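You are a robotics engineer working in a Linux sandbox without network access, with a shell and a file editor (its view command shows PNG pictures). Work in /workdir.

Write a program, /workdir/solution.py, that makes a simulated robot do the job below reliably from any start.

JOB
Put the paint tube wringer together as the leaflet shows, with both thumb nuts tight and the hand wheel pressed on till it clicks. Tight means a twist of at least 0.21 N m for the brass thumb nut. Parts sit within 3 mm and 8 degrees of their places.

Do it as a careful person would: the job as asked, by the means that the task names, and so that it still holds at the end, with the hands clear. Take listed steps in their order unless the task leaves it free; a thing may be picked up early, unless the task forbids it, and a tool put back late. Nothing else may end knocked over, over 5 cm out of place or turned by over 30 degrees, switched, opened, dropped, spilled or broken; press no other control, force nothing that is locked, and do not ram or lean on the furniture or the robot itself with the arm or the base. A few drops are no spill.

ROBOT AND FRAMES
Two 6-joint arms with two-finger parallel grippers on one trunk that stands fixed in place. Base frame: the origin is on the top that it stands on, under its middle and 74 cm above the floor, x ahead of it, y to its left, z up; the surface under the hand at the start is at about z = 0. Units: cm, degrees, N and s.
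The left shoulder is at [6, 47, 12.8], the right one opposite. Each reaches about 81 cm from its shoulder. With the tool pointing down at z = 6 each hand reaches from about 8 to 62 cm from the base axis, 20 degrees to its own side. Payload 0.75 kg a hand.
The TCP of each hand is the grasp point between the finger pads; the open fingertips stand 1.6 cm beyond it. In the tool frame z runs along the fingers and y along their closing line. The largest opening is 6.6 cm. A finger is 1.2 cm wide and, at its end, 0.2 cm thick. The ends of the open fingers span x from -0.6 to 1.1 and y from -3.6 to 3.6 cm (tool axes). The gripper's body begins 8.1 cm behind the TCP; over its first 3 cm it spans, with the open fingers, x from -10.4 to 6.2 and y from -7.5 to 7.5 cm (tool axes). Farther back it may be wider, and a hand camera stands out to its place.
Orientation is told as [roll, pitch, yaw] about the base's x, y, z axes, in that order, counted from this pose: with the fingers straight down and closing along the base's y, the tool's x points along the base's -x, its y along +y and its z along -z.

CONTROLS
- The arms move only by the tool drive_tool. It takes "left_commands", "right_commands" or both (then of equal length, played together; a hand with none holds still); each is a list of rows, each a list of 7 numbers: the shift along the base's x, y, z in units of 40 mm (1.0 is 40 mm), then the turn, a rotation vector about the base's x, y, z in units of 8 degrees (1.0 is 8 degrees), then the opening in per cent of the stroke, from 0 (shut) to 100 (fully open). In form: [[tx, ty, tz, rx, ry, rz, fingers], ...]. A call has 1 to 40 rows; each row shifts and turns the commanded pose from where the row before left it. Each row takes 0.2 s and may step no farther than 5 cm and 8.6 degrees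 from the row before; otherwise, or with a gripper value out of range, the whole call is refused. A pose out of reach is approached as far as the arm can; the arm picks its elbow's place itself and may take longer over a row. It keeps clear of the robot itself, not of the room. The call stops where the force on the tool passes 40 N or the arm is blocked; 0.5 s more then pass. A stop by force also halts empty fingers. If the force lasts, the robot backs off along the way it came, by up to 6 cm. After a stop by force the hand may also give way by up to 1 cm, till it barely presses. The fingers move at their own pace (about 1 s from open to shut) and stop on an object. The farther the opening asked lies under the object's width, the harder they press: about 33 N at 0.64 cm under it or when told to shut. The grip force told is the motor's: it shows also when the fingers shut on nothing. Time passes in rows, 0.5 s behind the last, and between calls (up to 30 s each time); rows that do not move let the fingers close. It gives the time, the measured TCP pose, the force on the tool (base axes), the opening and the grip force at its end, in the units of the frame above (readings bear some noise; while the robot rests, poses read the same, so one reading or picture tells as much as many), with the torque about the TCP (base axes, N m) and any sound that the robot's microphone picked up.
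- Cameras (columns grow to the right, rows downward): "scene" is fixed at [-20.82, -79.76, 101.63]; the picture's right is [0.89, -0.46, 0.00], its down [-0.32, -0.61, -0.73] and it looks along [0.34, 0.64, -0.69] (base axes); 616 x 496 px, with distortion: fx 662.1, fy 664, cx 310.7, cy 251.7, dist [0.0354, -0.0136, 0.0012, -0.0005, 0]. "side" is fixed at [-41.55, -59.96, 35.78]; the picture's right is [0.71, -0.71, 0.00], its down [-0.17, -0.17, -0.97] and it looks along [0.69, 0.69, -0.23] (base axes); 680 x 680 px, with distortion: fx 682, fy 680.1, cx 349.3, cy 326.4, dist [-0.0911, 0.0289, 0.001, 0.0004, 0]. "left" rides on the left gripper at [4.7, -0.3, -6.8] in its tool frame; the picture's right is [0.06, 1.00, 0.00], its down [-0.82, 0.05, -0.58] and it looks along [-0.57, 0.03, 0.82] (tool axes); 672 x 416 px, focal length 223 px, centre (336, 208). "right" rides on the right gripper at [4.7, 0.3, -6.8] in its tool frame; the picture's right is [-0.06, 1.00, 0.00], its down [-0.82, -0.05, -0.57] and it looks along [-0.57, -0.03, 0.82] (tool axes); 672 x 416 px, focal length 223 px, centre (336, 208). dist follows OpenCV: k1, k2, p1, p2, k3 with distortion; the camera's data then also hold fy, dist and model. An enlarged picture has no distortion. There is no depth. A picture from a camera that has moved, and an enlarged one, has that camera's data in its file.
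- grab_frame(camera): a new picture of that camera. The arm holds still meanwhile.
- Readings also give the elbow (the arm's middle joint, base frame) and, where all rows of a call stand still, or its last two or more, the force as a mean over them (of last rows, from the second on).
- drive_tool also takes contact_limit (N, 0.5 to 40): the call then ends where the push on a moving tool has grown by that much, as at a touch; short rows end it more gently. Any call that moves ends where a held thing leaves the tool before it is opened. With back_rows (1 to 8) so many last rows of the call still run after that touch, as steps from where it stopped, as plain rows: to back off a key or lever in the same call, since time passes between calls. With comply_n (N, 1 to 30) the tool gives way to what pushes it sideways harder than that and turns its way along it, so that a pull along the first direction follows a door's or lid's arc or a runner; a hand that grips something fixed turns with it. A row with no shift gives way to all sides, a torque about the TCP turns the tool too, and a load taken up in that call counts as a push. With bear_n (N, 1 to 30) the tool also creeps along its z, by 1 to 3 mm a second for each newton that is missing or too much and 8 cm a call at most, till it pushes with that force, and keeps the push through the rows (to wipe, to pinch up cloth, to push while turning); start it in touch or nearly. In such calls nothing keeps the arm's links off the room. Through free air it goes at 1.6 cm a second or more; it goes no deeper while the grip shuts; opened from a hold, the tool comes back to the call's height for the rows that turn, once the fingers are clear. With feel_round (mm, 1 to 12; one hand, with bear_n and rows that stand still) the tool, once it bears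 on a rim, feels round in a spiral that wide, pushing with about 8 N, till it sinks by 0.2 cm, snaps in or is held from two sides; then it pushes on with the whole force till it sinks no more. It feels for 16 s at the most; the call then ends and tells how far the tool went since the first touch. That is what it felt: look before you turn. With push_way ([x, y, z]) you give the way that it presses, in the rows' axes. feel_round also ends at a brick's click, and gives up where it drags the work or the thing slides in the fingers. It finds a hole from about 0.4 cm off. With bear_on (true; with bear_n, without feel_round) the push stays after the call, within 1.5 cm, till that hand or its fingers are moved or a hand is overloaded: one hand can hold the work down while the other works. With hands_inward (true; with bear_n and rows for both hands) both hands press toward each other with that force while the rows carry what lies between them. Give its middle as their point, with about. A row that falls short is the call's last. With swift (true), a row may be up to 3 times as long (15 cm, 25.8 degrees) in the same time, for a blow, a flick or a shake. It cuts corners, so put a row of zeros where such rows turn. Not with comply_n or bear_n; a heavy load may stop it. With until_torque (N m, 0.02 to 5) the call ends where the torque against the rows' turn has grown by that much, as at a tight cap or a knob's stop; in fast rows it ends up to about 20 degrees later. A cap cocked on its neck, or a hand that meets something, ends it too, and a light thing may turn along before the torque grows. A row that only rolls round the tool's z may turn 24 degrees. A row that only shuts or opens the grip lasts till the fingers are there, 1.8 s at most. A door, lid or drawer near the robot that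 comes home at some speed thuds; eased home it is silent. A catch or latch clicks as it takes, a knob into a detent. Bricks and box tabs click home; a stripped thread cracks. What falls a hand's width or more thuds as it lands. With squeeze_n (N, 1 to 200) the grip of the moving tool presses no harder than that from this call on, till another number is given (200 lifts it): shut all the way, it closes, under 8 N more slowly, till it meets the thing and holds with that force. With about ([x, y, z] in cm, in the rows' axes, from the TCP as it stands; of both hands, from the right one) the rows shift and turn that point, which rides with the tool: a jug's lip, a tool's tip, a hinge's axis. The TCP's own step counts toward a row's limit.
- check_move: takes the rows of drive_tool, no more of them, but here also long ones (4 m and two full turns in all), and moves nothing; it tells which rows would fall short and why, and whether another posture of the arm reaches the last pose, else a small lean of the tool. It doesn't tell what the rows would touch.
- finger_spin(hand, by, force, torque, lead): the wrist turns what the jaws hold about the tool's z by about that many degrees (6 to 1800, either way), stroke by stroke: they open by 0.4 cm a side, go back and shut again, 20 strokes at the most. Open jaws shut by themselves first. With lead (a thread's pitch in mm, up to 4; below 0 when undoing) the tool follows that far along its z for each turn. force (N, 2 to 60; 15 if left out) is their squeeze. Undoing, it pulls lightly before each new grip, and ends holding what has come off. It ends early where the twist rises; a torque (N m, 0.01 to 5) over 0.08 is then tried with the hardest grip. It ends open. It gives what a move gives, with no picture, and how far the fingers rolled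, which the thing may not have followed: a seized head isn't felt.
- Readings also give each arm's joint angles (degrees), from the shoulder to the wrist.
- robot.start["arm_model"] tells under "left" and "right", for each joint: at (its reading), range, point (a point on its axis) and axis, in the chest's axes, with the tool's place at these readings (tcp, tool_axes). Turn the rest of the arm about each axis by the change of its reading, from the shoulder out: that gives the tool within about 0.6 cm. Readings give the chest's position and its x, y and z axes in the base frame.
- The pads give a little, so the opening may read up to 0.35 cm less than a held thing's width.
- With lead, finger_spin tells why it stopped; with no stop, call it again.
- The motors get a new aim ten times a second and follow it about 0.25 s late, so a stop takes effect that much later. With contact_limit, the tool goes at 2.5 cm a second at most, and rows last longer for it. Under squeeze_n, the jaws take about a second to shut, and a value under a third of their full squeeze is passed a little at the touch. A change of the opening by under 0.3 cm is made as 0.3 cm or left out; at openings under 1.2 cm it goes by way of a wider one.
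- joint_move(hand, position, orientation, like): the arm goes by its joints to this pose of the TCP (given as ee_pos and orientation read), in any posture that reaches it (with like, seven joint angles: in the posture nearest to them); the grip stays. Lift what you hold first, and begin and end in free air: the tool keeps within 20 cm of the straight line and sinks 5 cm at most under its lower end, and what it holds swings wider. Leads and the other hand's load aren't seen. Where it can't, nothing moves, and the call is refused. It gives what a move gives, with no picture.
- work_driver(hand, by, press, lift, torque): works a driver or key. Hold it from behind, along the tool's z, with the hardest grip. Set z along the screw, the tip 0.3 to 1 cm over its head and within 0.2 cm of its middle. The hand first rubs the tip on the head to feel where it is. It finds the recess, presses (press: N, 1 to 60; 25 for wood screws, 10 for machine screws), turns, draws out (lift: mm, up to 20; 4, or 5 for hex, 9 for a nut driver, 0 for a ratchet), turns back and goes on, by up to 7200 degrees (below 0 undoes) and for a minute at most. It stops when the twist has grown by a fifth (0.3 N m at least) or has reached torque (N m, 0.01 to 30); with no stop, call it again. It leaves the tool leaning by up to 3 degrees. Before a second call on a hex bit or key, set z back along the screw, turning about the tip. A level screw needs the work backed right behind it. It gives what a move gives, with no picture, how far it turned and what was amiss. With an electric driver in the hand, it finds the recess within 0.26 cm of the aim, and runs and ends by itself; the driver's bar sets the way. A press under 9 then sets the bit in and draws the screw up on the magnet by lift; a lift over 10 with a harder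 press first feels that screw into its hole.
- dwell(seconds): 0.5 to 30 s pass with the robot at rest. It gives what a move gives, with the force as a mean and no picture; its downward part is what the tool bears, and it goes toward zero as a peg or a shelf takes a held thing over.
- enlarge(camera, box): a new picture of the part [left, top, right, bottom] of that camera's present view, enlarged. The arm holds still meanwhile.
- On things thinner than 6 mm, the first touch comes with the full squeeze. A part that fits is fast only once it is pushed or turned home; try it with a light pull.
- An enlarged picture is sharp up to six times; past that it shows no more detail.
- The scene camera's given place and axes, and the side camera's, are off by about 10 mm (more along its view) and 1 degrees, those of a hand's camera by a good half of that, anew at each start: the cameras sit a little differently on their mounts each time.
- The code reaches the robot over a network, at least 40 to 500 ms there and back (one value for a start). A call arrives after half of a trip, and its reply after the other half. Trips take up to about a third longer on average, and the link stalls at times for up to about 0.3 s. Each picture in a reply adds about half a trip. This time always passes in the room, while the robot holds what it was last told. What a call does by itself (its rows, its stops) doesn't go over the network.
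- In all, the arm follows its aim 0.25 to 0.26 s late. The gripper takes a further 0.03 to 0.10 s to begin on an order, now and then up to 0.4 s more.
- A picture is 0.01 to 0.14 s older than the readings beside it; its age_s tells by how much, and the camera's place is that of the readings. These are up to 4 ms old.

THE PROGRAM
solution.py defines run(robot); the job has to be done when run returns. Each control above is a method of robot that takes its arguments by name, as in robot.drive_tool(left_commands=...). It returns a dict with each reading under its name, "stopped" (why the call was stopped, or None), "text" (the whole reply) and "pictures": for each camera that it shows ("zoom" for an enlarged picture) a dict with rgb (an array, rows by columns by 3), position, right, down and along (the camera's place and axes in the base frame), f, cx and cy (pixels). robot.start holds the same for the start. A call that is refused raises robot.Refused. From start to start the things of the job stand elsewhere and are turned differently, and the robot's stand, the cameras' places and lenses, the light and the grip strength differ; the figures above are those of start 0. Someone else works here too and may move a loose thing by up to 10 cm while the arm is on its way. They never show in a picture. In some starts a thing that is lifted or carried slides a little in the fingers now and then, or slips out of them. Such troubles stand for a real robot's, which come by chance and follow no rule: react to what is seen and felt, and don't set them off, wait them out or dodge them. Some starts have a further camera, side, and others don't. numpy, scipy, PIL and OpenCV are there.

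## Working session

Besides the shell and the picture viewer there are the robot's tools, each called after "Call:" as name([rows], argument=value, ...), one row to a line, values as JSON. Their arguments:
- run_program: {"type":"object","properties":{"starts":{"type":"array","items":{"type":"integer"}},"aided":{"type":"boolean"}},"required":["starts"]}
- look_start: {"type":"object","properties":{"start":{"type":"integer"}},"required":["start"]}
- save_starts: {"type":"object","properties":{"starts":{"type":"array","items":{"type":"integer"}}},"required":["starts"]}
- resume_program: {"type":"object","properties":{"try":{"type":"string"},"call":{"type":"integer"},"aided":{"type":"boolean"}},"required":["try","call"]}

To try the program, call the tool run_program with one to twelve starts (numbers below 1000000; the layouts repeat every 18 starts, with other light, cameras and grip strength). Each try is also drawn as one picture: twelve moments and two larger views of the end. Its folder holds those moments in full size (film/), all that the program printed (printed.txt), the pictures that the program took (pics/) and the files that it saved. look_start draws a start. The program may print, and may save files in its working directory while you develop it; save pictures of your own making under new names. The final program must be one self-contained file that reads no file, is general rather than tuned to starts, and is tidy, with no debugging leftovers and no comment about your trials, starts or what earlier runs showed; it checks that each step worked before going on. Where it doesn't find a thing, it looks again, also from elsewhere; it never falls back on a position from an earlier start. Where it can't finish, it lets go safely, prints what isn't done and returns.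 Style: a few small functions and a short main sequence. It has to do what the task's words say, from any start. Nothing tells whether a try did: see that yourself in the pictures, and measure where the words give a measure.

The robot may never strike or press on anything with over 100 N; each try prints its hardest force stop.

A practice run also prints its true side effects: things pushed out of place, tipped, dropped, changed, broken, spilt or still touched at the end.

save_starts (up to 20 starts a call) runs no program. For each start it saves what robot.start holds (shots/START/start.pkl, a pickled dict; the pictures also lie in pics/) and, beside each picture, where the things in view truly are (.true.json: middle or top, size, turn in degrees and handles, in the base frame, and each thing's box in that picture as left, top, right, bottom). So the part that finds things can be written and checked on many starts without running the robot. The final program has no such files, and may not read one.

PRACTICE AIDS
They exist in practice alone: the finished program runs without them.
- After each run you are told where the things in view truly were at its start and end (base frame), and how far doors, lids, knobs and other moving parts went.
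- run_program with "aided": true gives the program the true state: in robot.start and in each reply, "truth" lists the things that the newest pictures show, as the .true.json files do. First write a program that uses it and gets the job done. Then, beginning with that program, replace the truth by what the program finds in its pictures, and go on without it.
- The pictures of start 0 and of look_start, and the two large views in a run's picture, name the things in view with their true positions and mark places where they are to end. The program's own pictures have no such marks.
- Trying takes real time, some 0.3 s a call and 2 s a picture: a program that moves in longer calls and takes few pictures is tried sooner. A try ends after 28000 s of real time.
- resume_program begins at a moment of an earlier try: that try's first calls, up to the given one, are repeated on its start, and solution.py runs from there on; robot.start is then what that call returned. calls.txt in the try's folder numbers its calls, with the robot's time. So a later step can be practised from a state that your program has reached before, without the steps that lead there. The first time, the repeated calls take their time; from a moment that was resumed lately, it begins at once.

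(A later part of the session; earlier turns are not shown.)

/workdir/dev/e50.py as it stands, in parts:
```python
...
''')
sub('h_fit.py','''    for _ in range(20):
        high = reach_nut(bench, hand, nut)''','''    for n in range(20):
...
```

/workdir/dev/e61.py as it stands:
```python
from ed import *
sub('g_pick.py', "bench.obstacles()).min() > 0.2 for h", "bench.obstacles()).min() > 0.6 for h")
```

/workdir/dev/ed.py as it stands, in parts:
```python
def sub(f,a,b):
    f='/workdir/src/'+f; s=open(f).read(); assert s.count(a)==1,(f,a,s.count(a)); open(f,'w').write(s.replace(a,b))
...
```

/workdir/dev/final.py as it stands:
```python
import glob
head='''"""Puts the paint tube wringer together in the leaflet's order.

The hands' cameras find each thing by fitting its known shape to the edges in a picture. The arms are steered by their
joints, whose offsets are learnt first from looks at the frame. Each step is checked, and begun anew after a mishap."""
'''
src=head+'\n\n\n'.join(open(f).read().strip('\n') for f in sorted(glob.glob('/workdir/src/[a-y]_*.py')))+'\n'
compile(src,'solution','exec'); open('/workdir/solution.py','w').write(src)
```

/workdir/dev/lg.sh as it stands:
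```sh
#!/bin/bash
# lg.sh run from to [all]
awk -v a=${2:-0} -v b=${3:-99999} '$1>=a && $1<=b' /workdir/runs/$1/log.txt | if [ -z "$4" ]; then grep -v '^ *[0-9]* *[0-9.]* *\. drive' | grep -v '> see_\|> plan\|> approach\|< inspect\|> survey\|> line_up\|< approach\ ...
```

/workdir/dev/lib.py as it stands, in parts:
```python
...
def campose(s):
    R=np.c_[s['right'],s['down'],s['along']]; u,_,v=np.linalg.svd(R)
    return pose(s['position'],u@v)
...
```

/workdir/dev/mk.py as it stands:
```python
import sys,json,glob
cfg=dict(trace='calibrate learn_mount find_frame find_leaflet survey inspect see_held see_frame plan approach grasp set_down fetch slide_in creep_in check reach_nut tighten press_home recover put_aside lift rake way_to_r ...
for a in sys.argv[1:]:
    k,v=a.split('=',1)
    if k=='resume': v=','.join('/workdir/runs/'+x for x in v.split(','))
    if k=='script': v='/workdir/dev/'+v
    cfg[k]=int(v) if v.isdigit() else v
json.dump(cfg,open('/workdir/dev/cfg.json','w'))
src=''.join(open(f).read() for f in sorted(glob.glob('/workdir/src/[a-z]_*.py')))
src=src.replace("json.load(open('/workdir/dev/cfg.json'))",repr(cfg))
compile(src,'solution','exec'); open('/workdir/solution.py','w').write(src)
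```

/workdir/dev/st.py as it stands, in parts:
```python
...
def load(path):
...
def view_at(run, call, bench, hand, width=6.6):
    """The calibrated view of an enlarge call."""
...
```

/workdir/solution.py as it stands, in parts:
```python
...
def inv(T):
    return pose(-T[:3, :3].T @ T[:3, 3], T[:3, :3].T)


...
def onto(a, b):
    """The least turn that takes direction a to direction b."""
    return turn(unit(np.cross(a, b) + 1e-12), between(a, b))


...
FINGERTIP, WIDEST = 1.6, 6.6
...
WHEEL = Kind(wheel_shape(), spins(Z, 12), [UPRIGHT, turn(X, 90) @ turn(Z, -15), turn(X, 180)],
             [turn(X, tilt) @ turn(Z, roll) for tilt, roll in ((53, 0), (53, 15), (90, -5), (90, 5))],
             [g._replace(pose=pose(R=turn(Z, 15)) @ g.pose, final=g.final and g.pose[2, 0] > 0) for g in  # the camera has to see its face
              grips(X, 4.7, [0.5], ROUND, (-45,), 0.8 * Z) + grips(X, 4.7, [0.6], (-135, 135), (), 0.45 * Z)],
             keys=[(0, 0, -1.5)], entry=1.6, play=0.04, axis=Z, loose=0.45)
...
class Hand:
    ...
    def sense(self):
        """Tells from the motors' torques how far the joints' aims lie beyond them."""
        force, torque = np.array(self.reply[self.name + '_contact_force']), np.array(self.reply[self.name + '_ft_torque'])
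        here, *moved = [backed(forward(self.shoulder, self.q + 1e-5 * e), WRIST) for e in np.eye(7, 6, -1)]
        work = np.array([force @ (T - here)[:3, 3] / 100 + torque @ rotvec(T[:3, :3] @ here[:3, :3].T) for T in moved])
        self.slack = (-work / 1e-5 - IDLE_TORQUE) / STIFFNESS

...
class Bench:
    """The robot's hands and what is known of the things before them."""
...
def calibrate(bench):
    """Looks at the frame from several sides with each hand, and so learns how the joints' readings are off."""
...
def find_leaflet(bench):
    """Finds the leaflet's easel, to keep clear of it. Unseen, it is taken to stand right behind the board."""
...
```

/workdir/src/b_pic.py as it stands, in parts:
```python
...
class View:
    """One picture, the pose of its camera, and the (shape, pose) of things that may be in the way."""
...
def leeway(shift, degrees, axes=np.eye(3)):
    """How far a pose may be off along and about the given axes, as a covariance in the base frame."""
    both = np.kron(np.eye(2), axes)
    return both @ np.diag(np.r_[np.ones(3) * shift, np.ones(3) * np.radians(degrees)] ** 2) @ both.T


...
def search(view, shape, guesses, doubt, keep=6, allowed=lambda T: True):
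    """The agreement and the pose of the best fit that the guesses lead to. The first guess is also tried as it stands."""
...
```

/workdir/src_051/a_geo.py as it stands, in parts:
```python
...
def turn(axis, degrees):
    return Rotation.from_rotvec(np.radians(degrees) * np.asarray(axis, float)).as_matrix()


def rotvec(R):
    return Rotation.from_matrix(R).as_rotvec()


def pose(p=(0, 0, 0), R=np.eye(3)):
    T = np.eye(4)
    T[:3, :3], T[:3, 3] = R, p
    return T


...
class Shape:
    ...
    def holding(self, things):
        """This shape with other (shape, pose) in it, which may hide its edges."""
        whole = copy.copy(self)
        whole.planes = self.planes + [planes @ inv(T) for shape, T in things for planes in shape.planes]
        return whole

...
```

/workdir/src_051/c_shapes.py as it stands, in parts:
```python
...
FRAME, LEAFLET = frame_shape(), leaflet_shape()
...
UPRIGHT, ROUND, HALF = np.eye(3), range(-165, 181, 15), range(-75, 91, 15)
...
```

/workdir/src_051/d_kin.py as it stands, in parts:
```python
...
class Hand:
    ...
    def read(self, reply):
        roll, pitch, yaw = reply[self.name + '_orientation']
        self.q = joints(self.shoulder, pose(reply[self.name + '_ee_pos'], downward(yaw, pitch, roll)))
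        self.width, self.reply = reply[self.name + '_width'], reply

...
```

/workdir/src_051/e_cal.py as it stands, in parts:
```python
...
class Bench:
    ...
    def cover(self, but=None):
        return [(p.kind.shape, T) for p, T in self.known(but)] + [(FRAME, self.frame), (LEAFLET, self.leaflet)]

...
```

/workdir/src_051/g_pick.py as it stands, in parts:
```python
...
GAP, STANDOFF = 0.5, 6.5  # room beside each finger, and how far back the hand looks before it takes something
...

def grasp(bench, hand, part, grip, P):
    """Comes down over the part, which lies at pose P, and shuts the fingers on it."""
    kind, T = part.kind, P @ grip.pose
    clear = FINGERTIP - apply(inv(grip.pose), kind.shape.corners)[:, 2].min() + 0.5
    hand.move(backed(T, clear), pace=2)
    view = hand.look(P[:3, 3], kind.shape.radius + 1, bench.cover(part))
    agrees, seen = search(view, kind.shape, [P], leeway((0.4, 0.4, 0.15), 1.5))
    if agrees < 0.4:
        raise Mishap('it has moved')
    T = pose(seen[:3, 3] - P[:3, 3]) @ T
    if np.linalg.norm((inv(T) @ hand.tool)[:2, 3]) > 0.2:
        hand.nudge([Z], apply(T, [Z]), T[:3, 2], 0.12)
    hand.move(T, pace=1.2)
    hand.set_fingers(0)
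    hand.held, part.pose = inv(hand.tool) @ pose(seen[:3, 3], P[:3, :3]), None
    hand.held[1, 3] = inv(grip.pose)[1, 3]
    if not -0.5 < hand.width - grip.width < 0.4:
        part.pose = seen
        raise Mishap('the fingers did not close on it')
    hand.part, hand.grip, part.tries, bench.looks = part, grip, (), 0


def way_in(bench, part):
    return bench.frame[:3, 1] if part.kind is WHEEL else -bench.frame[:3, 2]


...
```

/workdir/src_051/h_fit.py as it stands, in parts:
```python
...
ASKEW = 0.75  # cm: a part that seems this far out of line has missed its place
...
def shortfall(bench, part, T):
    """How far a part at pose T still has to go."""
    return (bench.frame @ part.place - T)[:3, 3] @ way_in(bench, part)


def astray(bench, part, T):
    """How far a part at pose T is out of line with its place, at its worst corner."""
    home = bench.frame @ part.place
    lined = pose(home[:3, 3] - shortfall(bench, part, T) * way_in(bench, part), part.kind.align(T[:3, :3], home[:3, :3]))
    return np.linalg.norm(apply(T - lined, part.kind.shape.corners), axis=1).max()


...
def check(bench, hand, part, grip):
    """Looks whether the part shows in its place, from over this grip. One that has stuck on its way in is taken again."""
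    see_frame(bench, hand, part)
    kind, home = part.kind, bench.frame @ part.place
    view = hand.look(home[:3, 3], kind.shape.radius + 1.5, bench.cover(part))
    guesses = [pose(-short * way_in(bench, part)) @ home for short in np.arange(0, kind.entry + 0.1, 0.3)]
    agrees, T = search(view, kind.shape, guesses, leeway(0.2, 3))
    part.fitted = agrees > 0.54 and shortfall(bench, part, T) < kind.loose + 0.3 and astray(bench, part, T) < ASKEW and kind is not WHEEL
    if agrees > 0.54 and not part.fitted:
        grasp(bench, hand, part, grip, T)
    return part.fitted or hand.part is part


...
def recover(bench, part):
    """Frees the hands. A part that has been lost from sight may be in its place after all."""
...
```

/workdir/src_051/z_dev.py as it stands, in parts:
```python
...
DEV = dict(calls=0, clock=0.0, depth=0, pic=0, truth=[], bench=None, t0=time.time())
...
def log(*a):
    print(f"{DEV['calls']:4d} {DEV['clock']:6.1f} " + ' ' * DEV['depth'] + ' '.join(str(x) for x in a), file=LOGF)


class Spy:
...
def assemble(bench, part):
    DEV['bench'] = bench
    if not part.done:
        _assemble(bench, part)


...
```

View /workdir/v/a.png

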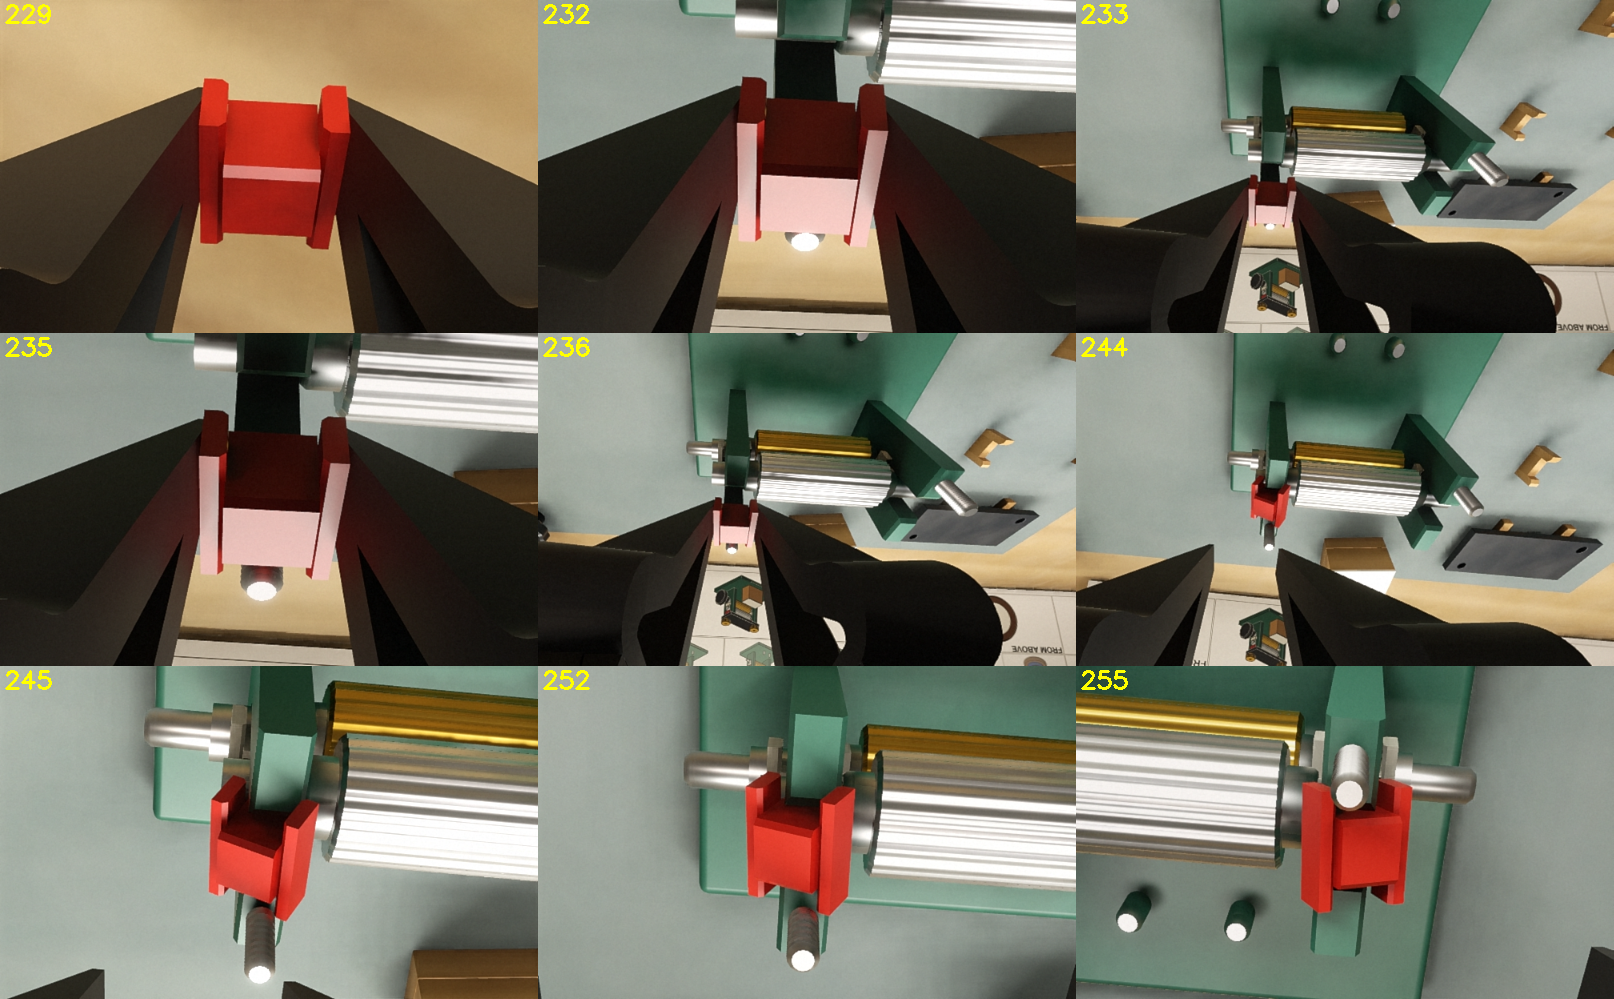

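```bash
cd /workdir/dev; cat > q6.py <<'EOF'
from st import *
from multiprocessing import Pool
def tiers(view,bench,part):
    kind, home = part.kind, bench.frame @ part.place
    out=[]
    for tilts,doubt in (([UPRIGHT],leeway(0.2,3)),([turn(axis,a) for axis in bench.frame[:3,:2].T for a in (-24,-12,12,24)],leeway(0.4,8))):
        guesses=[pose(home[:3,3]-short*way_in(bench,part),R@home[:3,:3]) for short in np.arange(0,kind.entry+0.1,0.3) for R in tilts]
        a,T=search(view,kind.shape,guesses,doubt,allowed=(lambda T:True) if len(tilts)==1 else functools.partial(part.looks_right,view))
        out.append(f'{a:.2f} {(T-home)[:3,3]} {np.degrees(rotvec(T[:3,:3]@home[:3,:3].T)).round()} astray {astray(bench,part,T):.2f}')
    return ' | '.join(out)
def V(n,cover=()):
    f=f'/workdir/runs/051_start161/pics/{n}_zoom.json'; s=json.load(open(f)); s['rgb']=cv2.imread(f[:-5]+'.png')[...,::-1]
    return View(s,campose(s),cover)
def neg(a):
    d,call,name,frame,k=a
    cks=sorted(int(f.split('_')[-1][:-4]) for f in glob.glob(d+'/ck_*.pkl')); b=load(f'{d[14:]}/ck_{max(c for c in cks if c<call)}.pkl')
    part=[p for p in b.parts if not p.fitted][0]; hand=b.hands[part.hand]
    view,tool=view_at(d[14:],call,b,hand); b.frame=frame; view.cover+=b.cover(part)
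    return f'{d[14:]} {call} {part.name[:9]} was {k} '+tiers(view,b,part)
if __name__=='__main__':
    b=load('049_start155/ck_67.pkl')
    for p in b.parts: p.pose=None
    for p in b.parts[:4]: p.fitted=True
    part=b.parts[4]
    for n in (244,251,254):
        v=V(n); shape=FRAME.holding([(p.kind.shape,p.place) for p in b.parts[:5]])
        a,b.frame=search(v,shape,[pose([29+x,9+y,z],turn(Z,w)) for x in (-2,0,2) for y in (-2,0,2) for z in (-1,0,1) for w in (-6,-3,0,3,6)],leeway(2,4),keep=12)
        print(n,round(a,2),tiers(V(n+1,b.cover(part)),b,part))
    jobs=[]
    import re
    for d in sorted(glob.glob('/workdir/runs/049_start*')):
        L=open(d+'/log.txt').read().split('\n'); seen=0
        for i,l in enumerate(L):
            if '< check False' in l and seen<6:
                fr=[x for x in L[i-8:i] if ' see FRAME' in x or ' see BRIDGED' in x][-2:]; see=[x for x in L[i-4:i] if ' see ' in x][-1]
                x=max(fr,key=lambda x:float(x.split()[4])); p,r=[np.array(g.split(),float) for g in re.findall(r'\[([^\]]*)\]',x)[:2]]
                jobs.append((d,int(see.split()[0]),'',pose(p,Rotation.from_rotvec(r,degrees=True).as_matrix()),see.split()[4])); seen+=1
    print(len(jobs))
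    for r in Pool(2).imap(neg,jobs): print(r)
EOF
time OMP_NUM_THREADS=1 python3 q6.py 2>&1 | cut -c1-190
```

```text
244 0.79 0.29 [-0.27 -0.27 -0.3 ] [ 4. -1. -4.] astray 0.49 | 0.82 [ 0.08 -0.18  0.68] [26.  6. -0.] astray 0.68
251 0.8 0.33 [ 0.26 -0.37  0.16] [ 0.  1. -1.] astray 0.48 | 0.78 [ 0.07 -0.17  0.73] [26.  5. -0.] astray 0.69
254 0.77 0.37 [-0.31 -0.34 -0.27] [-1.  3.  3.] astray 0.52 | 0.77 [ 0.08 -0.16  0.7 ] [26.  5. -1.] astray 0.68
70
049_start141 216 red press was 0.36 0.38 [0.1  0.01 0.1 ] [ 2. -2. -0.] astray 0.15 | 0.00 [ 0.19 -0.07 -0.22] [-28.  -1.  -1.] astray 0.57
049_start141 219 red press was 0.29 0.32 [-0.13 -0.    0.04] [-0. -1. -0.] astray 0.14 | 0.00 [ 0.16 -0.06  0.78] [-36.  12.  -1.] astray 0.83
049_start141 340 thumb nut was 0.15 0.18 [ 0.13  0.33 -0.34] [ 6. -2.  0.] astray 0.45 | 0.22 [-0.31  0.41 -0.33] [13. 29. -3.] astray 1.08
049_start141 343 thumb nut was 0.19 0.19 [ 0.06 -0.28 -0.13] [ 0. -1.  1.] astray 0.28 | 0.22 [ 0.22 -0.51  1.35] [ 26. -14.  -4.] astray 1.11
049_start141 483 thumb nut was 0.18 0.18 [0.16 0.12 0.1 ] [-2. -1.  0.] astray 0.21 | 0.20 [0.17 0.29 0.79] [-9. -3.  4.] astray 0.48
049_start141 486 thumb nut was 0.16 0.20 [ 0.06 -0.32 -0.09] [ 1. -2. -0.] astray 0.35 | 0.22 [ 0.04 -0.16  0.21] [20. -1.  2.] astray 0.65
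049_start142 140 white spa was 0.50 0.71 [-0.02 -0.02  0.03] [-0. -1. -1.] astray 0.05 | 0.00 [ 0.52 -0.01 -0.56] [-22.  -3.   1.] astray 0.69
049_start142 164 steel rol was 0.43 0.42 [ 0.16  0.21 -0.4 ] [-4. -0.  1.] astray 0.50 | 0.00 [ 0.04  0.   -0.42] [-31.  -2.   0.] astray 3.01
049_start142 167 steel rol was 0.42 0.41 [-0.12 -0.33 -0.19] [0. 0. 0.] astray 0.37 | 0.00 [ 0.04  0.19 -0.76] [-21.   3.   0.] astray 2.09
049_start142 218 steel rol was 0.39 0.39 [ 0.17  0.08 -0.42] [-1. -0.  1.] astray 0.26 | 0.00 [ 0.06 -0.01 -0.58] [-35.  -8.   2.] astray 3.41
049_start142 221 steel rol was 0.39 0.39 [ 0.14 -0.33 -0.07] [-2.  1.  1.] astray 0.45 | 0.00 [-0.03  0.34 -0.83] [-18.   1.   0.] astray 1.86
049_start142 272 steel rol was 0.38 0.39 [ 0.15  0.06 -0.49] [-1. -1.  1.] astray 0.24 | 0.00 [ 0.   -0.02 -0.52] [-33.  -5.   1.] astray 3.25
049_start144 105 white spa was 0.44 0.44 [0.27 0.04 1.41] [-1.  2.  0.] astray 0.30 | 0.00 [ 0.37 -0.13 -0.74] [-40.  -8.  -2.] astray 1.00
049_start144 108 white spa was 0.30 0.32 [ 0.28  0.05 -0.38] [ 2.  1. -0.] astray 0.30 | 0.45 [0.35 0.61 0.21] [ 3.  1. -1.] astray 0.74
049_start144 157 white spa was 0.43 0.28 [0.52 0.11 0.66] [-0.  2.  1.] astray 0.58 | 0.00 [-0.07 -0.2   0.16] [-47. -13.  -4.] astray 1.11
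049_start144 160 white spa was 0.27 0.32 [-0.19 -0.11  1.4 ] [ 0. -0. -2.] astray 0.27 | 0.00 [-0.22 -0.05 -0.41] [-25.   5.  12.] astray 0.73
049_start144 561 tube bed was 0.34 0.33 [0.18 0.17 1.07] [ 0. -0.  0.] astray 0.26 | 0.00 [-0.06 -0.15  0.32] [-21.  -7.  -5.] astray 1.67
049_start144 564 tube bed was 0.17 0.17 [-0.26  0.01  0.15] [-1. -3.  0.] astray 0.39 | 0.00 [-0.31 -0.04  0.34] [-24.  -4.   3.] astray 1.68
049_start146 113 brass rol was 0.17 0.18 [0.18 0.56 1.73] [-7. -0. -2.] astray 1.07 | 0.00 [0.32 0.34 0.33] [-23.  -1.  -4.] astray 2.95
049_start146 116 brass rol was 0.14 0.17 [ 0.06 -0.63  1.83] [-0.  0.  0.] astray 0.63 | 0.00 [-0.08 -0.67 -0.36] [-33.   0.   0.] astray 4.01
049_start146 191 white spa was 0.35 0.31 [0.21 0.07 1.63] [-1.  2.  0.] astray 0.25 | 0.48 [-0.27 -0.55  0.07] [ -1. -32.   0.] astray 0.99
049_start146 194 white spa was 0.21 0.24 [-0.1  -0.14  1.63] [-1.  1. -2.] astray 0.22 | 0.00 [-0.05  0.02 -0.03] [-20.  12.  12.] astray 0.68
049_start146 340 red press was 0.36 0.36 [0.04 0.11 1.11] [0. 1. 0.] astray 0.13 | 0.00 [ 0.14 -0.15  0.17] [-29.  -7.  -6.] astray 0.72
049_start146 343 red press was 0.35 0.34 [ 0.34 -0.15  0.98] [1. 0. 0.] astray 0.38 | 0.00 [ 0.17 -0.16  0.46] [-30.  -6.   3.] astray 0.76
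049_start147 120 white spa was 0.30 0.33 [0.22 0.08 0.19] [ 0.  1. -1.] astray 0.28 | 0.00 [-0.02 -0.25 -0.16] [-48. -11.  -3.] astray 1.14
049_start147 123 white spa was 0.26 0.23 [-0.11 -0.11  1.33] [ 0.  3. -2.] astray 0.24 | 0.00 [-0.21 -0.27 -1.05] [-30.   4.   1.] astray 0.80
049_start147 552 tube bed was 0.35 0.36 [ 0.38 -0.32  0.68] [-0.  2.  1.] astray 0.60 | 0.00 [-0.05 -0.22  0.31] [-26.  -1.  -3.] astray 1.89
049_start147 555 tube bed was 0.10 0.11 [ 0.21 -0.03  0.11] [1. 1. 1.] astray 0.31 | 0.00 [ 0.17 -0.09 -0.1 ] [-24.   0.   1.] astray 1.62
049_start147 614 hand whee was 0.22 0.22 [ 0.21 -0.33  0.4 ] [-3. -1. -1.] astray 0.54 | 0.00 [ 0.03 -0.07 -0.06] [-26.   2.  -3.] astray 1.23
049_start150 159 white spa was 0.30 0.24 [-0.19  0.15  0.3 ] [-3.  2. -4.] astray 0.36 | 0.00 [ 0.3  -0.09 -0.69] [-41.  -9.   3.] astray 0.98
049_start150 162 white spa was 0.27 0.26 [ 0.06 -0.01 -0.01] [8. 0. 0.] astray 0.16 | 0.27 [0.29 0.42 2.18] [ 3. -2.  1.] astray 0.57
049_start150 203 white spa was 0.34 0.33 [0.36 0.04 0.96] [-2. -2.  4.] astray 0.45 | 0.45 [-0.43 -0.62  0.67] [ -1. -29.  -0.] astray 1.09
049_start150 206 white spa was 0.30 0.25 [-0.27 -0.12  0.78] [-1.  0. -2.] astray 0.36 | 0.00 [-0.03 -0.08 -0.05] [-46.   4.  17.] astray 1.03
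049_start150 249 steel rol was 0.43 0.41 [0.22 0.31 0.04] [ 3. -1.  0.] astray 0.48 | 0.00 [ 0.08 -0.13 -0.82] [-25.  -6.   1.] astray 2.49
049_start150 252 steel rol was 0.45 0.45 [-0.13 -0.18 -0.52] [ 4.  1. -0.] astray 0.51 | 0.00 [ 0.08  0.29 -0.48] [-19.  10.  -2.] astray 1.92
049_start151 129 white spa was 0.28 0.32 [-0.31  0.05  0.53] [ 1. -0. -1.] astray 0.34 | 0.00 [ 0.22 -0.25 -0.38] [-46.  -6.  -2.] astray 1.11
049_start151 132 white spa was 0.24 0.26 [0.14 0.07 0.9 ] [ 1. -2.  1.] astray 0.20 | 0.30 [0.27 0.38 2.14] [  4. -20.  -0.] astray 0.76
049_start151 281 red press was 0.34 0.38 [ 0.28 -0.   -0.47] [-0.  3. -1.] astray 0.32 | 0.00 [-0.02 -0.05  0.53] [-31.  -4.  -8.] astray 0.70
049_start151 284 red press was 0.32 0.33 [-0.19 -0.07 -0.32] [-1.  0.  0.] astray 0.21 | 0.00 [-0.05 -0.1   0.17] [-26.   2.   8.] astray 0.61
049_start151 476 thumb nut was 0.19 0.20 [ 0.1   0.06 -0.05] [-1.  0. -0.] astray 0.12 | 0.24 [-0.29  0.51 -0.07] [11. 26. -1.] astray 1.05
049_start151 479 thumb nut was 0.18 0.19 [ 0.04 -0.3  -0.05] [ 2. -1. -0.] astray 0.32 | 0.22 [-0.19 -0.34 -0.56] [-10.  19.   1.] astray 0.75
049_start152 253 bridge pl was 0.45 0.44 [ 0.15  0.21 -0.59] [ 6. -6.  1.] astray 0.92 | 0.33 [0.22 0.12 0.59] [ 7. 33.  2.] astray 2.07
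049_start152 256 bridge pl was 0.34 0.37 [ 0.51 -0.    0.18] [-9. -0. -1.] astray 1.13 | 0.41 [ 0.35 -0.3   1.73] [-24.   2.  -4.] astray 2.72
049_start152 435 thumb nut was 0.20 0.20 [ 0.02  0.13 -0.13] [-2.  0. -0.] astray 0.17 | 0.24 [-0.28  0.4   0.63] [ 4. 25. -0.] astray 0.88
049_start152 438 thumb nut was 0.21 0.21 [ 0.02 -0.35  0.7 ] [ 2. -0.  0.] astray 0.39 | 0.24 [ 0.02 -0.17  0.54] [14. -1. -2.] astray 0.48
049_start152 612 tube bed was 0.35 0.36 [ 0.19 -0.11  1.34] [1. 2. 1.] astray 0.36 | 0.00 [-0.13 -0.21  0.19] [-23.  -2.  -4.] astray 1.74
049_start154 215 red press was 0.39 0.37 [-0.09  0.13  1.13] [-0.  0.  0.] astray 0.16 | 0.00 [ 0.32 -0.09 -0.54] [-29.  -8.   0.] astray 0.77
049_start154 218 red press was 0.35 0.29 [ 0.14 -0.17  1.41] [-2.  1. -0.] astray 0.24 | 0.00 [ 0.05 -0.11  0.38] [-30.   1.   3.] astray 0.59
049_start154 399 thumb nut was 0.20 0.20 [0.02 0.09 0.01] [-3.  0. -0.] astray 0.15 | 0.21 [-0.26  0.21  0.47] [-5. 22.  3.] astray 0.69
049_start154 402 thumb nut was 0.16 0.18 [ 0.01 -0.28 -0.2 ] [ 1. -1.  0.] astray 0.30 | 0.21 [-0.22 -0.41 -0.32] [-12.  17.  -0.] astray 0.83
049_start154 547 tube bed was 0.29 0.31 [-0.07 -0.12  1.6 ] [-0. -1. -0.] astray 0.18 | 0.00 [ 0.08 -0.22  0.2 ] [-21.  -7.  -4.] astray 1.71
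049_start154 550 tube bed was 0.16 0.16 [-0.27  0.23  0.47] [1. 0. 0.] astray 0.41 | 0.16 [-0.61  0.22  0.75] [-1. 10.  0.] astray 1.15
049_start155 85 brass rol was 0.20 0.19 [-0.01  0.45  0.35] [-4.  0. -0.] astray 0.68 | 0.00 [0.06 0.6  0.82] [-28.  -2.  -1.] astray 3.69
049_start155 88 brass rol was 0.18 0.20 [-0.02 -0.46  1.23] [ 4. -0. -0.] astray 0.67 | 0.00 [-0.33  0.15  0.18] [-18.   3.   5.] astray 2.38
049_start155 198 steel rol was 0.46 0.47 [ 0.05  0.1  -0.23] [-1. -0.  0.] astray 0.16 | 0.00 [-0.02 -0.09 -0.71] [-31.  -5.   2.] astray 3.01
049_start155 201 steel rol was 0.46 0.45 [-0.16 -0.16 -0.45] [ 2. -0. -0.] astray 0.32 | 0.00 [-0.06  0.16 -0.56] [-16.   4.   1.] astray 1.58
049_start155 458 thumb nut was 0.20 0.21 [ 0.05  0.07 -0.  ] [-2.  0.  0.] astray 0.13 | 0.24 [-0.29  0.33  0.9 ] [-3. 25. -1.] astray 0.82
049_start155 461 thumb nut was 0.18 0.18 [ 0.08 -0.26 -0.05] [ 0. -0.  0.] astray 0.27 | 0.22 [ 0.33 -0.47 -0.32] [-13. -21.   1.] astray 1.00
049_start156 114 white spa was 0.26 0.31 [-0.26 -0.06  0.23] [-3.  1.  1.] astray 0.29 | 0.45 [-0.61 -0.4   1.75] [-3. 34. -2.] astray 1.24
049_start156 117 white spa was 0.25 0.34 [-0.21 -0.01  1.  ] [-1. -0.  2.] astray 0.25 | 0.00 [-0.08 -0.28 -0.2 ] [-39.   2.   9.] astray 0.99
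049_start156 167 steel rol was 0.42 0.42 [-0.13  0.03 -0.63] [-2.  1. -0.] astray 0.24 | 0.00 [-0.01 -0.12 -0.72] [-27.  -4.   1.] astray 2.66
049_start156 170 steel rol was 0.40 0.42 [ 0.1  -0.22 -0.63] [3. 1. 0.] astray 0.43 | 0.00 [-0.03  0.26 -0.61] [-19.  -6.   1.] astray 1.91
049_start156 228 steel rol was 0.41 0.42 [ 0.12  0.06 -0.48] [-1.  0.  0.] astray 0.19 | 0.00 [-0.03 -0.17 -0.75] [-29.  -2.   1.] astray 2.88
049_start156 231 steel rol was 0.41 0.41 [-0.19 -0.17 -0.45] [4. 1. 0.] astray 0.52 | 0.00 [-0.04  0.27 -0.61] [-19.  -2.   0.] astray 1.99
049_start157 259 bridge pl was 0.32 0.32 [ 0.11  0.25 -0.31] [ 6. -6.  2.] astray 0.99 | 0.34 [ 0.4  -0.77 -1.02] [-18.  14.  -5.] astray 2.74
049_start157 262 bridge pl was 0.26 0.27 [ 0.68 -0.16  0.11] [-5. -1.  0.] astray 0.91 | 0.33 [ 0.61 -0.23  1.12] [-13. -11.   1.] astray 1.95
049_start157 321 thumb nut was 0.20 0.22 [-0.01  0.48  0.82] [-4. -1. -0.] astray 0.55 | 0.27 [-0.03  0.3   0.83] [-19.   1.  -1.] astray 0.71
049_start157 324 thumb nut was 0.19 0.19 [-0.01 -0.12  0.03] [ 2.  0. -0.] astray 0.14 | 0.20 [-0.23 -0.2   0.39] [ 5. 21.  2.] astray 0.65
049_start157 458 thumb nut was 0.10 0.10 [0.05 0.2  0.31] [-2.  2. -0.] astray 0.25 | 0.21 [-0.76  0.03 -0.06] [-10. -16.  -3.] astray 1.10
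049_start157 465 thumb nut was 0.11 0.11 [-0.23  0.16 -0.03] [-0.  0.  0.] astray 0.28 | 0.10 [-0.29  0.34  0.48] [-18.   2.   0.] astray 0.80
real	0m51.849s
user	1m33.492s
sys	0m0.360s
```

```bash
cd /workdir/dev; cat > e63.py <<'EOF'
from ed import *
sub('h_fit.py', '''    agrees, T = search(view, kind.shape, guesses, leeway(0.2, 3))
    part.fitted = agrees > 0.54 and shortfall(bench, part, T) < kind.loose + 0.3 and astray(bench, part, T) < ASKEW and kind is not WHEEL
    if agrees > 0.54 and not part.fitted:
        grasp(bench, hand, part, grip, T)
    return part.fitted or hand.part is part
''', '''    crooked = [P @ pose(R=turn(axis, tilt)) for P in guesses for axis in (X, Y) for tilt in (-24, -12, 12, 24)]
    agrees, T = search(view, kind.shape, guesses, leeway(0.2, 3))
    if agrees < 0.54:
        agrees, T = search(view, kind.shape, crooked, leeway(0.4, 8), allowed=functools.partial(part.looks_right, view))
    if agrees < 0.54:
        return False
    part.fitted = shortfall(bench, part, T) < kind.loose + 0.3 and astray(bench, part, T) < ASKEW and kind is not WHEEL
    if not part.fitted:
        hand.opening = min(grip.width + 2 * GAP, WIDEST)
        grasp(bench, hand, part, grip, T, onto((T @ grip.pose)[:3, 1], (home @ grip.pose)[:3, 1]))
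    return True
''')
sub('g_pick.py', '''def grasp(bench, hand, part, grip, P):
    """Comes down over the part, which lies at pose P, and shuts the fingers on it."""
    kind, T = part.kind, P @ grip.pose
''', '''def grasp(bench, hand, part, grip, P, righting=UPRIGHT):
    """Comes down over the part, which lies at pose P, and shuts the fingers on it. In shutting they give it the righting turn."""
    kind, R = part.kind, righting @ P[:3, :3]
    T = pose(P[:3, 3], R) @ grip.pose
''')
sub('g_pick.py', "inv(hand.tool) @ pose(seen[:3, 3], P[:3, :3]), None", "inv(hand.tool) @ pose(seen[:3, 3], R), None")
EOF
PYTHONPATH=. python3 e63.py; cd ..; python3 dev/mk.py stop=5 mishaps=3 real=1500; cat >> solution.py <<'EOF'


def run(robot):
    global FRAME
    start = dict(robot.start)
    start['pictures'] = {n: robot.grab_frame(camera=n)['pictures'][n] for n in ('left', 'right')}
    robot = Spy(robot)
    vars(robot)['start'] = start
    try:
        bench = DEV['bench'] = Bench(robot)
        for h in bench.hands.values():
            h.sense()
        bare = FRAME
        FRAME = bare.holding([(p.kind.shape, p.place) for p in bench.parts[:5]])
        calibrate(bench)
        FRAME = bare
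        find_leaflet(bench)
        for p in bench.parts[:4]:
            p.fitted = True
        recover(bench, bench.parts[4])
        assemble(bench, bench.parts[4])
        print(bench.parts[4].fitted)
    except Halt:
        pass
    except Exception:
        log(traceback.format_exc())
        print(traceback.format_exc()[-600:])
EOF
sed -n 10,42p src/z_dev.py
```

```text
LOGF = open('log.txt', 'w', buffering=1)


def log(*a):
    print(f"{DEV['calls']:4d} {DEV['clock']:6.1f} " + ' ' * DEV['depth'] + ' '.join(str(x) for x in a), file=LOGF)


class Spy:
    def __init__(self, robot):
        self._r, self.start, self.Refused = robot, robot.start, robot.Refused

    def __getattr__(self, name):
        def call(**k):
            r = getattr(self._r, name)(**k)
            DEV['calls'] += 1
            if time.time() - DEV['t0'] > CFG.get('real', 1e9):
                raise Halt
            DEV['clock'] = r.get('clock', DEV['clock'])
            if r.get('truth'):
                DEV['truth'] = r['truth']
            if r.get('heard'):
                log('HEARD', name, r['heard'])
            if name != 'enlarge':
                h = k.get('hand') or ('left' if 'left_commands' in k else 'right')
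                rows = k.get(h + '_commands', [])
                opts = {a: b for a, b in k.items() if not a.endswith('_commands')}
                said = [l for l in r['text'].split('\n') if not l.startswith(('left', 'right', 'chest', 'clock', 'truth'))]
                log('.', name[:6], h[0], len(rows), opts or '', np.array(r[h + '_ee_pos']), 'w', r[h + '_width'], 'F', np.array(r[h + '_contact_force']), 'tq', r[h + '_ft_torque'], r['stopped'] or '', ' | '.join(said)[:400])
            return r
        return call


def _draw(view, shape, T, text):
```

```bash
cd /workdir/dev; cat > e64.py <<'EOF'
from ed import *
sub('h_fit.py', '''    if agrees < 0.54:
        return False
    part.fitted = shortfall(bench, part, T) < kind.loose + 0.3 and astray(bench, part, T) < ASKEW and kind is not WHEEL
    if not part.fitted:
        hand.opening = min(grip.width + 2 * GAP, WIDEST)
        grasp(bench, hand, part, grip, T, onto((T @ grip.pose)[:3, 1], (home @ grip.pose)[:3, 1]))
    return True
''', '''    there = agrees >= 0.54
    part.fitted = there and shortfall(bench, part, T) < kind.loose + 0.3 and astray(bench, part, T) < ASKEW and kind is not WHEEL
    if there and not part.fitted:
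        hand.opening = min(grip.width + 2 * GAP, WIDEST)
        grasp(bench, hand, part, grip, T, onto((T @ grip.pose)[:3, 1], (home @ grip.pose)[:3, 1]))
    return there
''')
EOF
PYTHONPATH=. python3 e64.py; cd ..; awk '/^def run\(robot\):/{n++} n>=3' solution.py > dev/t161.txt; head -3 dev/t161.txt; python3 dev/mk.py stop=5 mishaps=3 real=1500; (echo; echo; cat dev/t161.txt) >> solution.py; python3 -m py_compile solution.py; rm -rf __pycache__
```

```text
def run(robot):
    global FRAME
    start = dict(robot.start)
```

Call:
resume_program(try="051_start161", call=204)

```text
start 161: the program ran to its end; ended at 746 s after 46 calls; force stops 0; side effects: none; picture: runs/052_start161/film.png
truly, at the start (base frame, cm): brass roller middle [25.0, 28.2, 2.4], turned -56.0 degrees; steel roller middle [31.5, 29.0, 2.4], turned -57.0 degrees; white spacer block middle [20.5, -4.7, 1.1], turned -109.0 degrees; red pressure block middle [27.2, -26.6, 0.7], turned 21.0 degrees; white spacer block middle [21.3, -9.3, 1.3], turned -76.0 degrees; red pressure block middle [17.0, -25.6, 0.7], turned -13.0 degrees; bridge plate middle [39.5, 29.0, 1.8], turned -90.0 degrees; tube bed middle [41.6, 13.9, 3.0], turned 97.0 degrees; brass thumb nut middle [13.1, 4.3, 0.7], turned 32.0 degrees; brass thumb nut middle [16.9, -15.5, 0.7], turned 172.0 degrees; hand wheel middle [42.3, -16.8, 2.1], turned -46.0 degrees; wringer frame middle [29.0, 9.0, 6.5], turned -90.0 degrees; wringer board middle [33.0, 9.0, 1.3], turned -90.0 degrees; wringer leaflet middle [60.0, 4.7, 13.3], turned -91.0 degrees
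truly, at the end (base frame, cm): brass roller middle [31.0, 8.1, 5.8], turned -178.0 degrees; steel roller middle [30.9, 9.1, 8.4], turned 0.0 degrees; white spacer block middle [31.0, 13.6, 7.1], turned -90.0 degrees; red pressure block middle [27.2, -26.6, 0.7], turned 21.0 degrees; white spacer block middle [31.0, 4.4, 7.1], turned -90.0 degrees; red pressure block middle [31.0, 4.5, 9.7], turned 90.0 degrees; bridge plate middle [39.5, 29.0, 1.8], turned -90.0 degrees; tube bed middle [41.6, 13.9, 3.0], turned 97.0 degrees; brass thumb nut middle [13.1, 4.3, 0.7], turned 32.0 degrees; brass thumb nut middle [16.9, -15.5, 0.7], turned 172.0 degrees; hand wheel middle [42.3, -16.8, 2.1], turned -46.0 degrees; wringer frame middle [29.0, 9.0, 6.5], turned -90.0 degrees; wringer board middle [33.0, 9.0, 1.3], turned -90.0 degrees; wringer leaflet middle [60.0, 4.7, 13.3], turned -91.0 degrees
True
```

```bash
cd /workdir; python3 dev/final.py; dev/lg.sh 052_start161 0 999 | grep -v see_held | tail -45
```

```text
 0 0.0 > calibrate 
 0 0.0 > learn_mount left
 2 634.2 < learn_mount None cpu 2.4
 2 634.2 > learn_mount right
 4 637.9 < learn_mount None cpu 2.9
 4 637.9 > find_frame 
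 6 642.0 see FRAME 0.76 [25.59 7.33 1.17] rot [-3. 3. -3.3] #1
 6 642.0 < find_frame None cpu 5.2
 8 651.4 see FRAME 0.77 [27.34 8.82 0.03] rot [-1.7 4.1 -1.9] #2
 10 657.7 see FRAME 0.77 [30.21 9.64 0.05] rot [-0.3 -0.2 -2.3] #3
 12 663.6 see FRAME 0.79 [30.35 9.92 -0.06] rot [ 0.2 -0.2 -1.8] #4
 14 673.5 see FRAME 0.80 [29.87 10.1 0.03] rot [ 0.1 0.4 -0.5] #5
 17 683.3 see FRAME 0.81 [29.17 7.97 -0.56] rot [-2. 0.2 0.4] #6
 19 689.2 see FRAME 0.73 [29.37 9.49 0.05] rot [ 0.2 0.2 -0.3] #7
 21 696.1 see FRAME 0.78 [29.51 9.38 -0.01] rot [-0.2 -0.1 -0.4] #8
 22 701.5 < calibrate None cpu 18.6
 22 701.5 > find_leaflet 
 24 707.4 see LEAFLET 0.87 [61.07 4.76 -0. ] rot [-1.9 0.7 -3.5] #9
 24 707.4 CHECKPOINT mishap red pressure block real 835 cpu 21
 24 707.4 > recover red pressure block
 30 723.9 > check left red pressure block grip(w1.75 z[ 0. 0. -1.] p[0. 0. 1.2] True)
 31 723.9 see FRAME 0.79 [29.5 9.44 -0.03] rot [-0.1 -0.1 -0.2] #10
 31 723.9 see BRIDGED 0.62 [29.51 9.44 -0.02] rot [-0.1 0. -0.1] #11
 32 723.9 see BLOCK 0.32 [31.65 4.58 10.2 ] rot [ 1.4 0.8 -2. ] #12
 32 723.9 see BLOCK 0.78 [31.49 4.75 10.44] rot [25.3 6.5 1.2] #13
 32 723.9 > grasp left red pressure block grip(w1.75 z[ 0. 0. -1.] p[0. 0. 1.2] True) [31.49 4.75 10.44] [[ 1. -0. 0. ]
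 34 729.2 see BLOCK 0.79 [31.44 4.77 10.37] rot [25.4 6.6 1.1] #14
 36 732.3 nudge [-0.32 -0.27 0.04] -> [-0.06 0.1 0.01] 2 calls
 38 734.7 < check True cpu 3.4
 38 734.7 < recover None cpu 3.5
 38 734.7 CHECKPOINT holding red pressure block real 879 cpu 24
 38 734.7 > slide_in left
 38 734.7 > creep_in left
 39 737.8 bear 5 [ 0.01 -0.18 0.69] [ 0. 6.7 -0. ] -> [ 0.02 -0.07 0.33] [-0.1 6.5 -0.5] F [2.45, -0.7, 9.73] HEARD 
 40 740.5 bear 5 [ 0.02 -0.07 0.33] [-0.1 6.5 -0.5] -> [-0.02 -0.08 -0.03] [-0.2 6.5 -0.6] F [1.09, 1.44, 9.29] HEARD 
 40 740.5 < creep_in True cpu 0.0
 42 743.6 > check left red pressure block grip(w1.75 z[ 0. 0. -1.] p[0. 0. 1.2] True)
 43 743.6 see FRAME 0.81 [29.53 9.47 -0.05] rot [-0.2 -0.2 -0.4] #15
 43 743.6 see BRIDGED 0.58 [29.53 9.47 -0.03] rot [-0.2 -0.2 -0.4] #16
 44 743.6 see BLOCK 0.85 [31.41 5.04 9.67] rot [-0.1 1.8 -0.5] #17
 44 743.6 < check True cpu 2.3
```

```bash
cd /workdir; python3 dev/final.py; rm -rf src_053; cp -r src src_053; cp solution.py final_053.py; diff final_051.py final_053.py; grep -n "open(\|pickle\|DEV\|CFG" solution.py
```

```text
1171,1173c1171,1174
< def grasp(bench, hand, part, grip, P):
<     """Comes down over the part, which lies at pose P, and shuts the fingers on it."""
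<     kind, T = part.kind, P @ grip.pose
---
> def grasp(bench, hand, part, grip, P, righting=UPRIGHT):
>     """Comes down over the part, which lies at pose P, and shuts the fingers on it. In shutting they give it the righting turn."""
>     kind, R = part.kind, righting @ P[:3, :3]
>     T = pose(P[:3, 3], R) @ grip.pose
1185c1186
<     hand.held, part.pose = inv(hand.tool) @ pose(seen[:3, 3], P[:3, :3]), None
---
>     hand.held, part.pose = inv(hand.tool) @ pose(seen[:3, 3], R), None
1349a1351
>     crooked = [P @ pose(R=turn(axis, tilt)) for P in guesses for axis in (X, Y) for tilt in (-24, -12, 12, 24)]
1351,1354c1353,1360
<     part.fitted = agrees > 0.54 and shortfall(bench, part, T) < kind.loose + 0.3 and astray(bench, part, T) < ASKEW and kind is not WHEEL
<     if agrees > 0.54 and not part.fitted:
<         grasp(bench, hand, part, grip, T)
<     return part.fitted or hand.part is part
---
>     if agrees < 0.54:
>         agrees, T = search(view, kind.shape, crooked, leeway(0.4, 8), allowed=functools.partial(part.looks_right, view))
>     there = agrees >= 0.54
>     part.fitted = there and shortfall(bench, part, T) < kind.loose + 0.3 and astray(bench, part, T) < ASKEW and kind is not WHEEL
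>     if there and not part.fitted:
>         hand.opening = min(grip.width + 2 * GAP, WIDEST)
>         grasp(bench, hand, part, grip, T, onto((T @ grip.pose)[:3, 1], (home @ grip.pose)[:3, 1]))
>     return there
```

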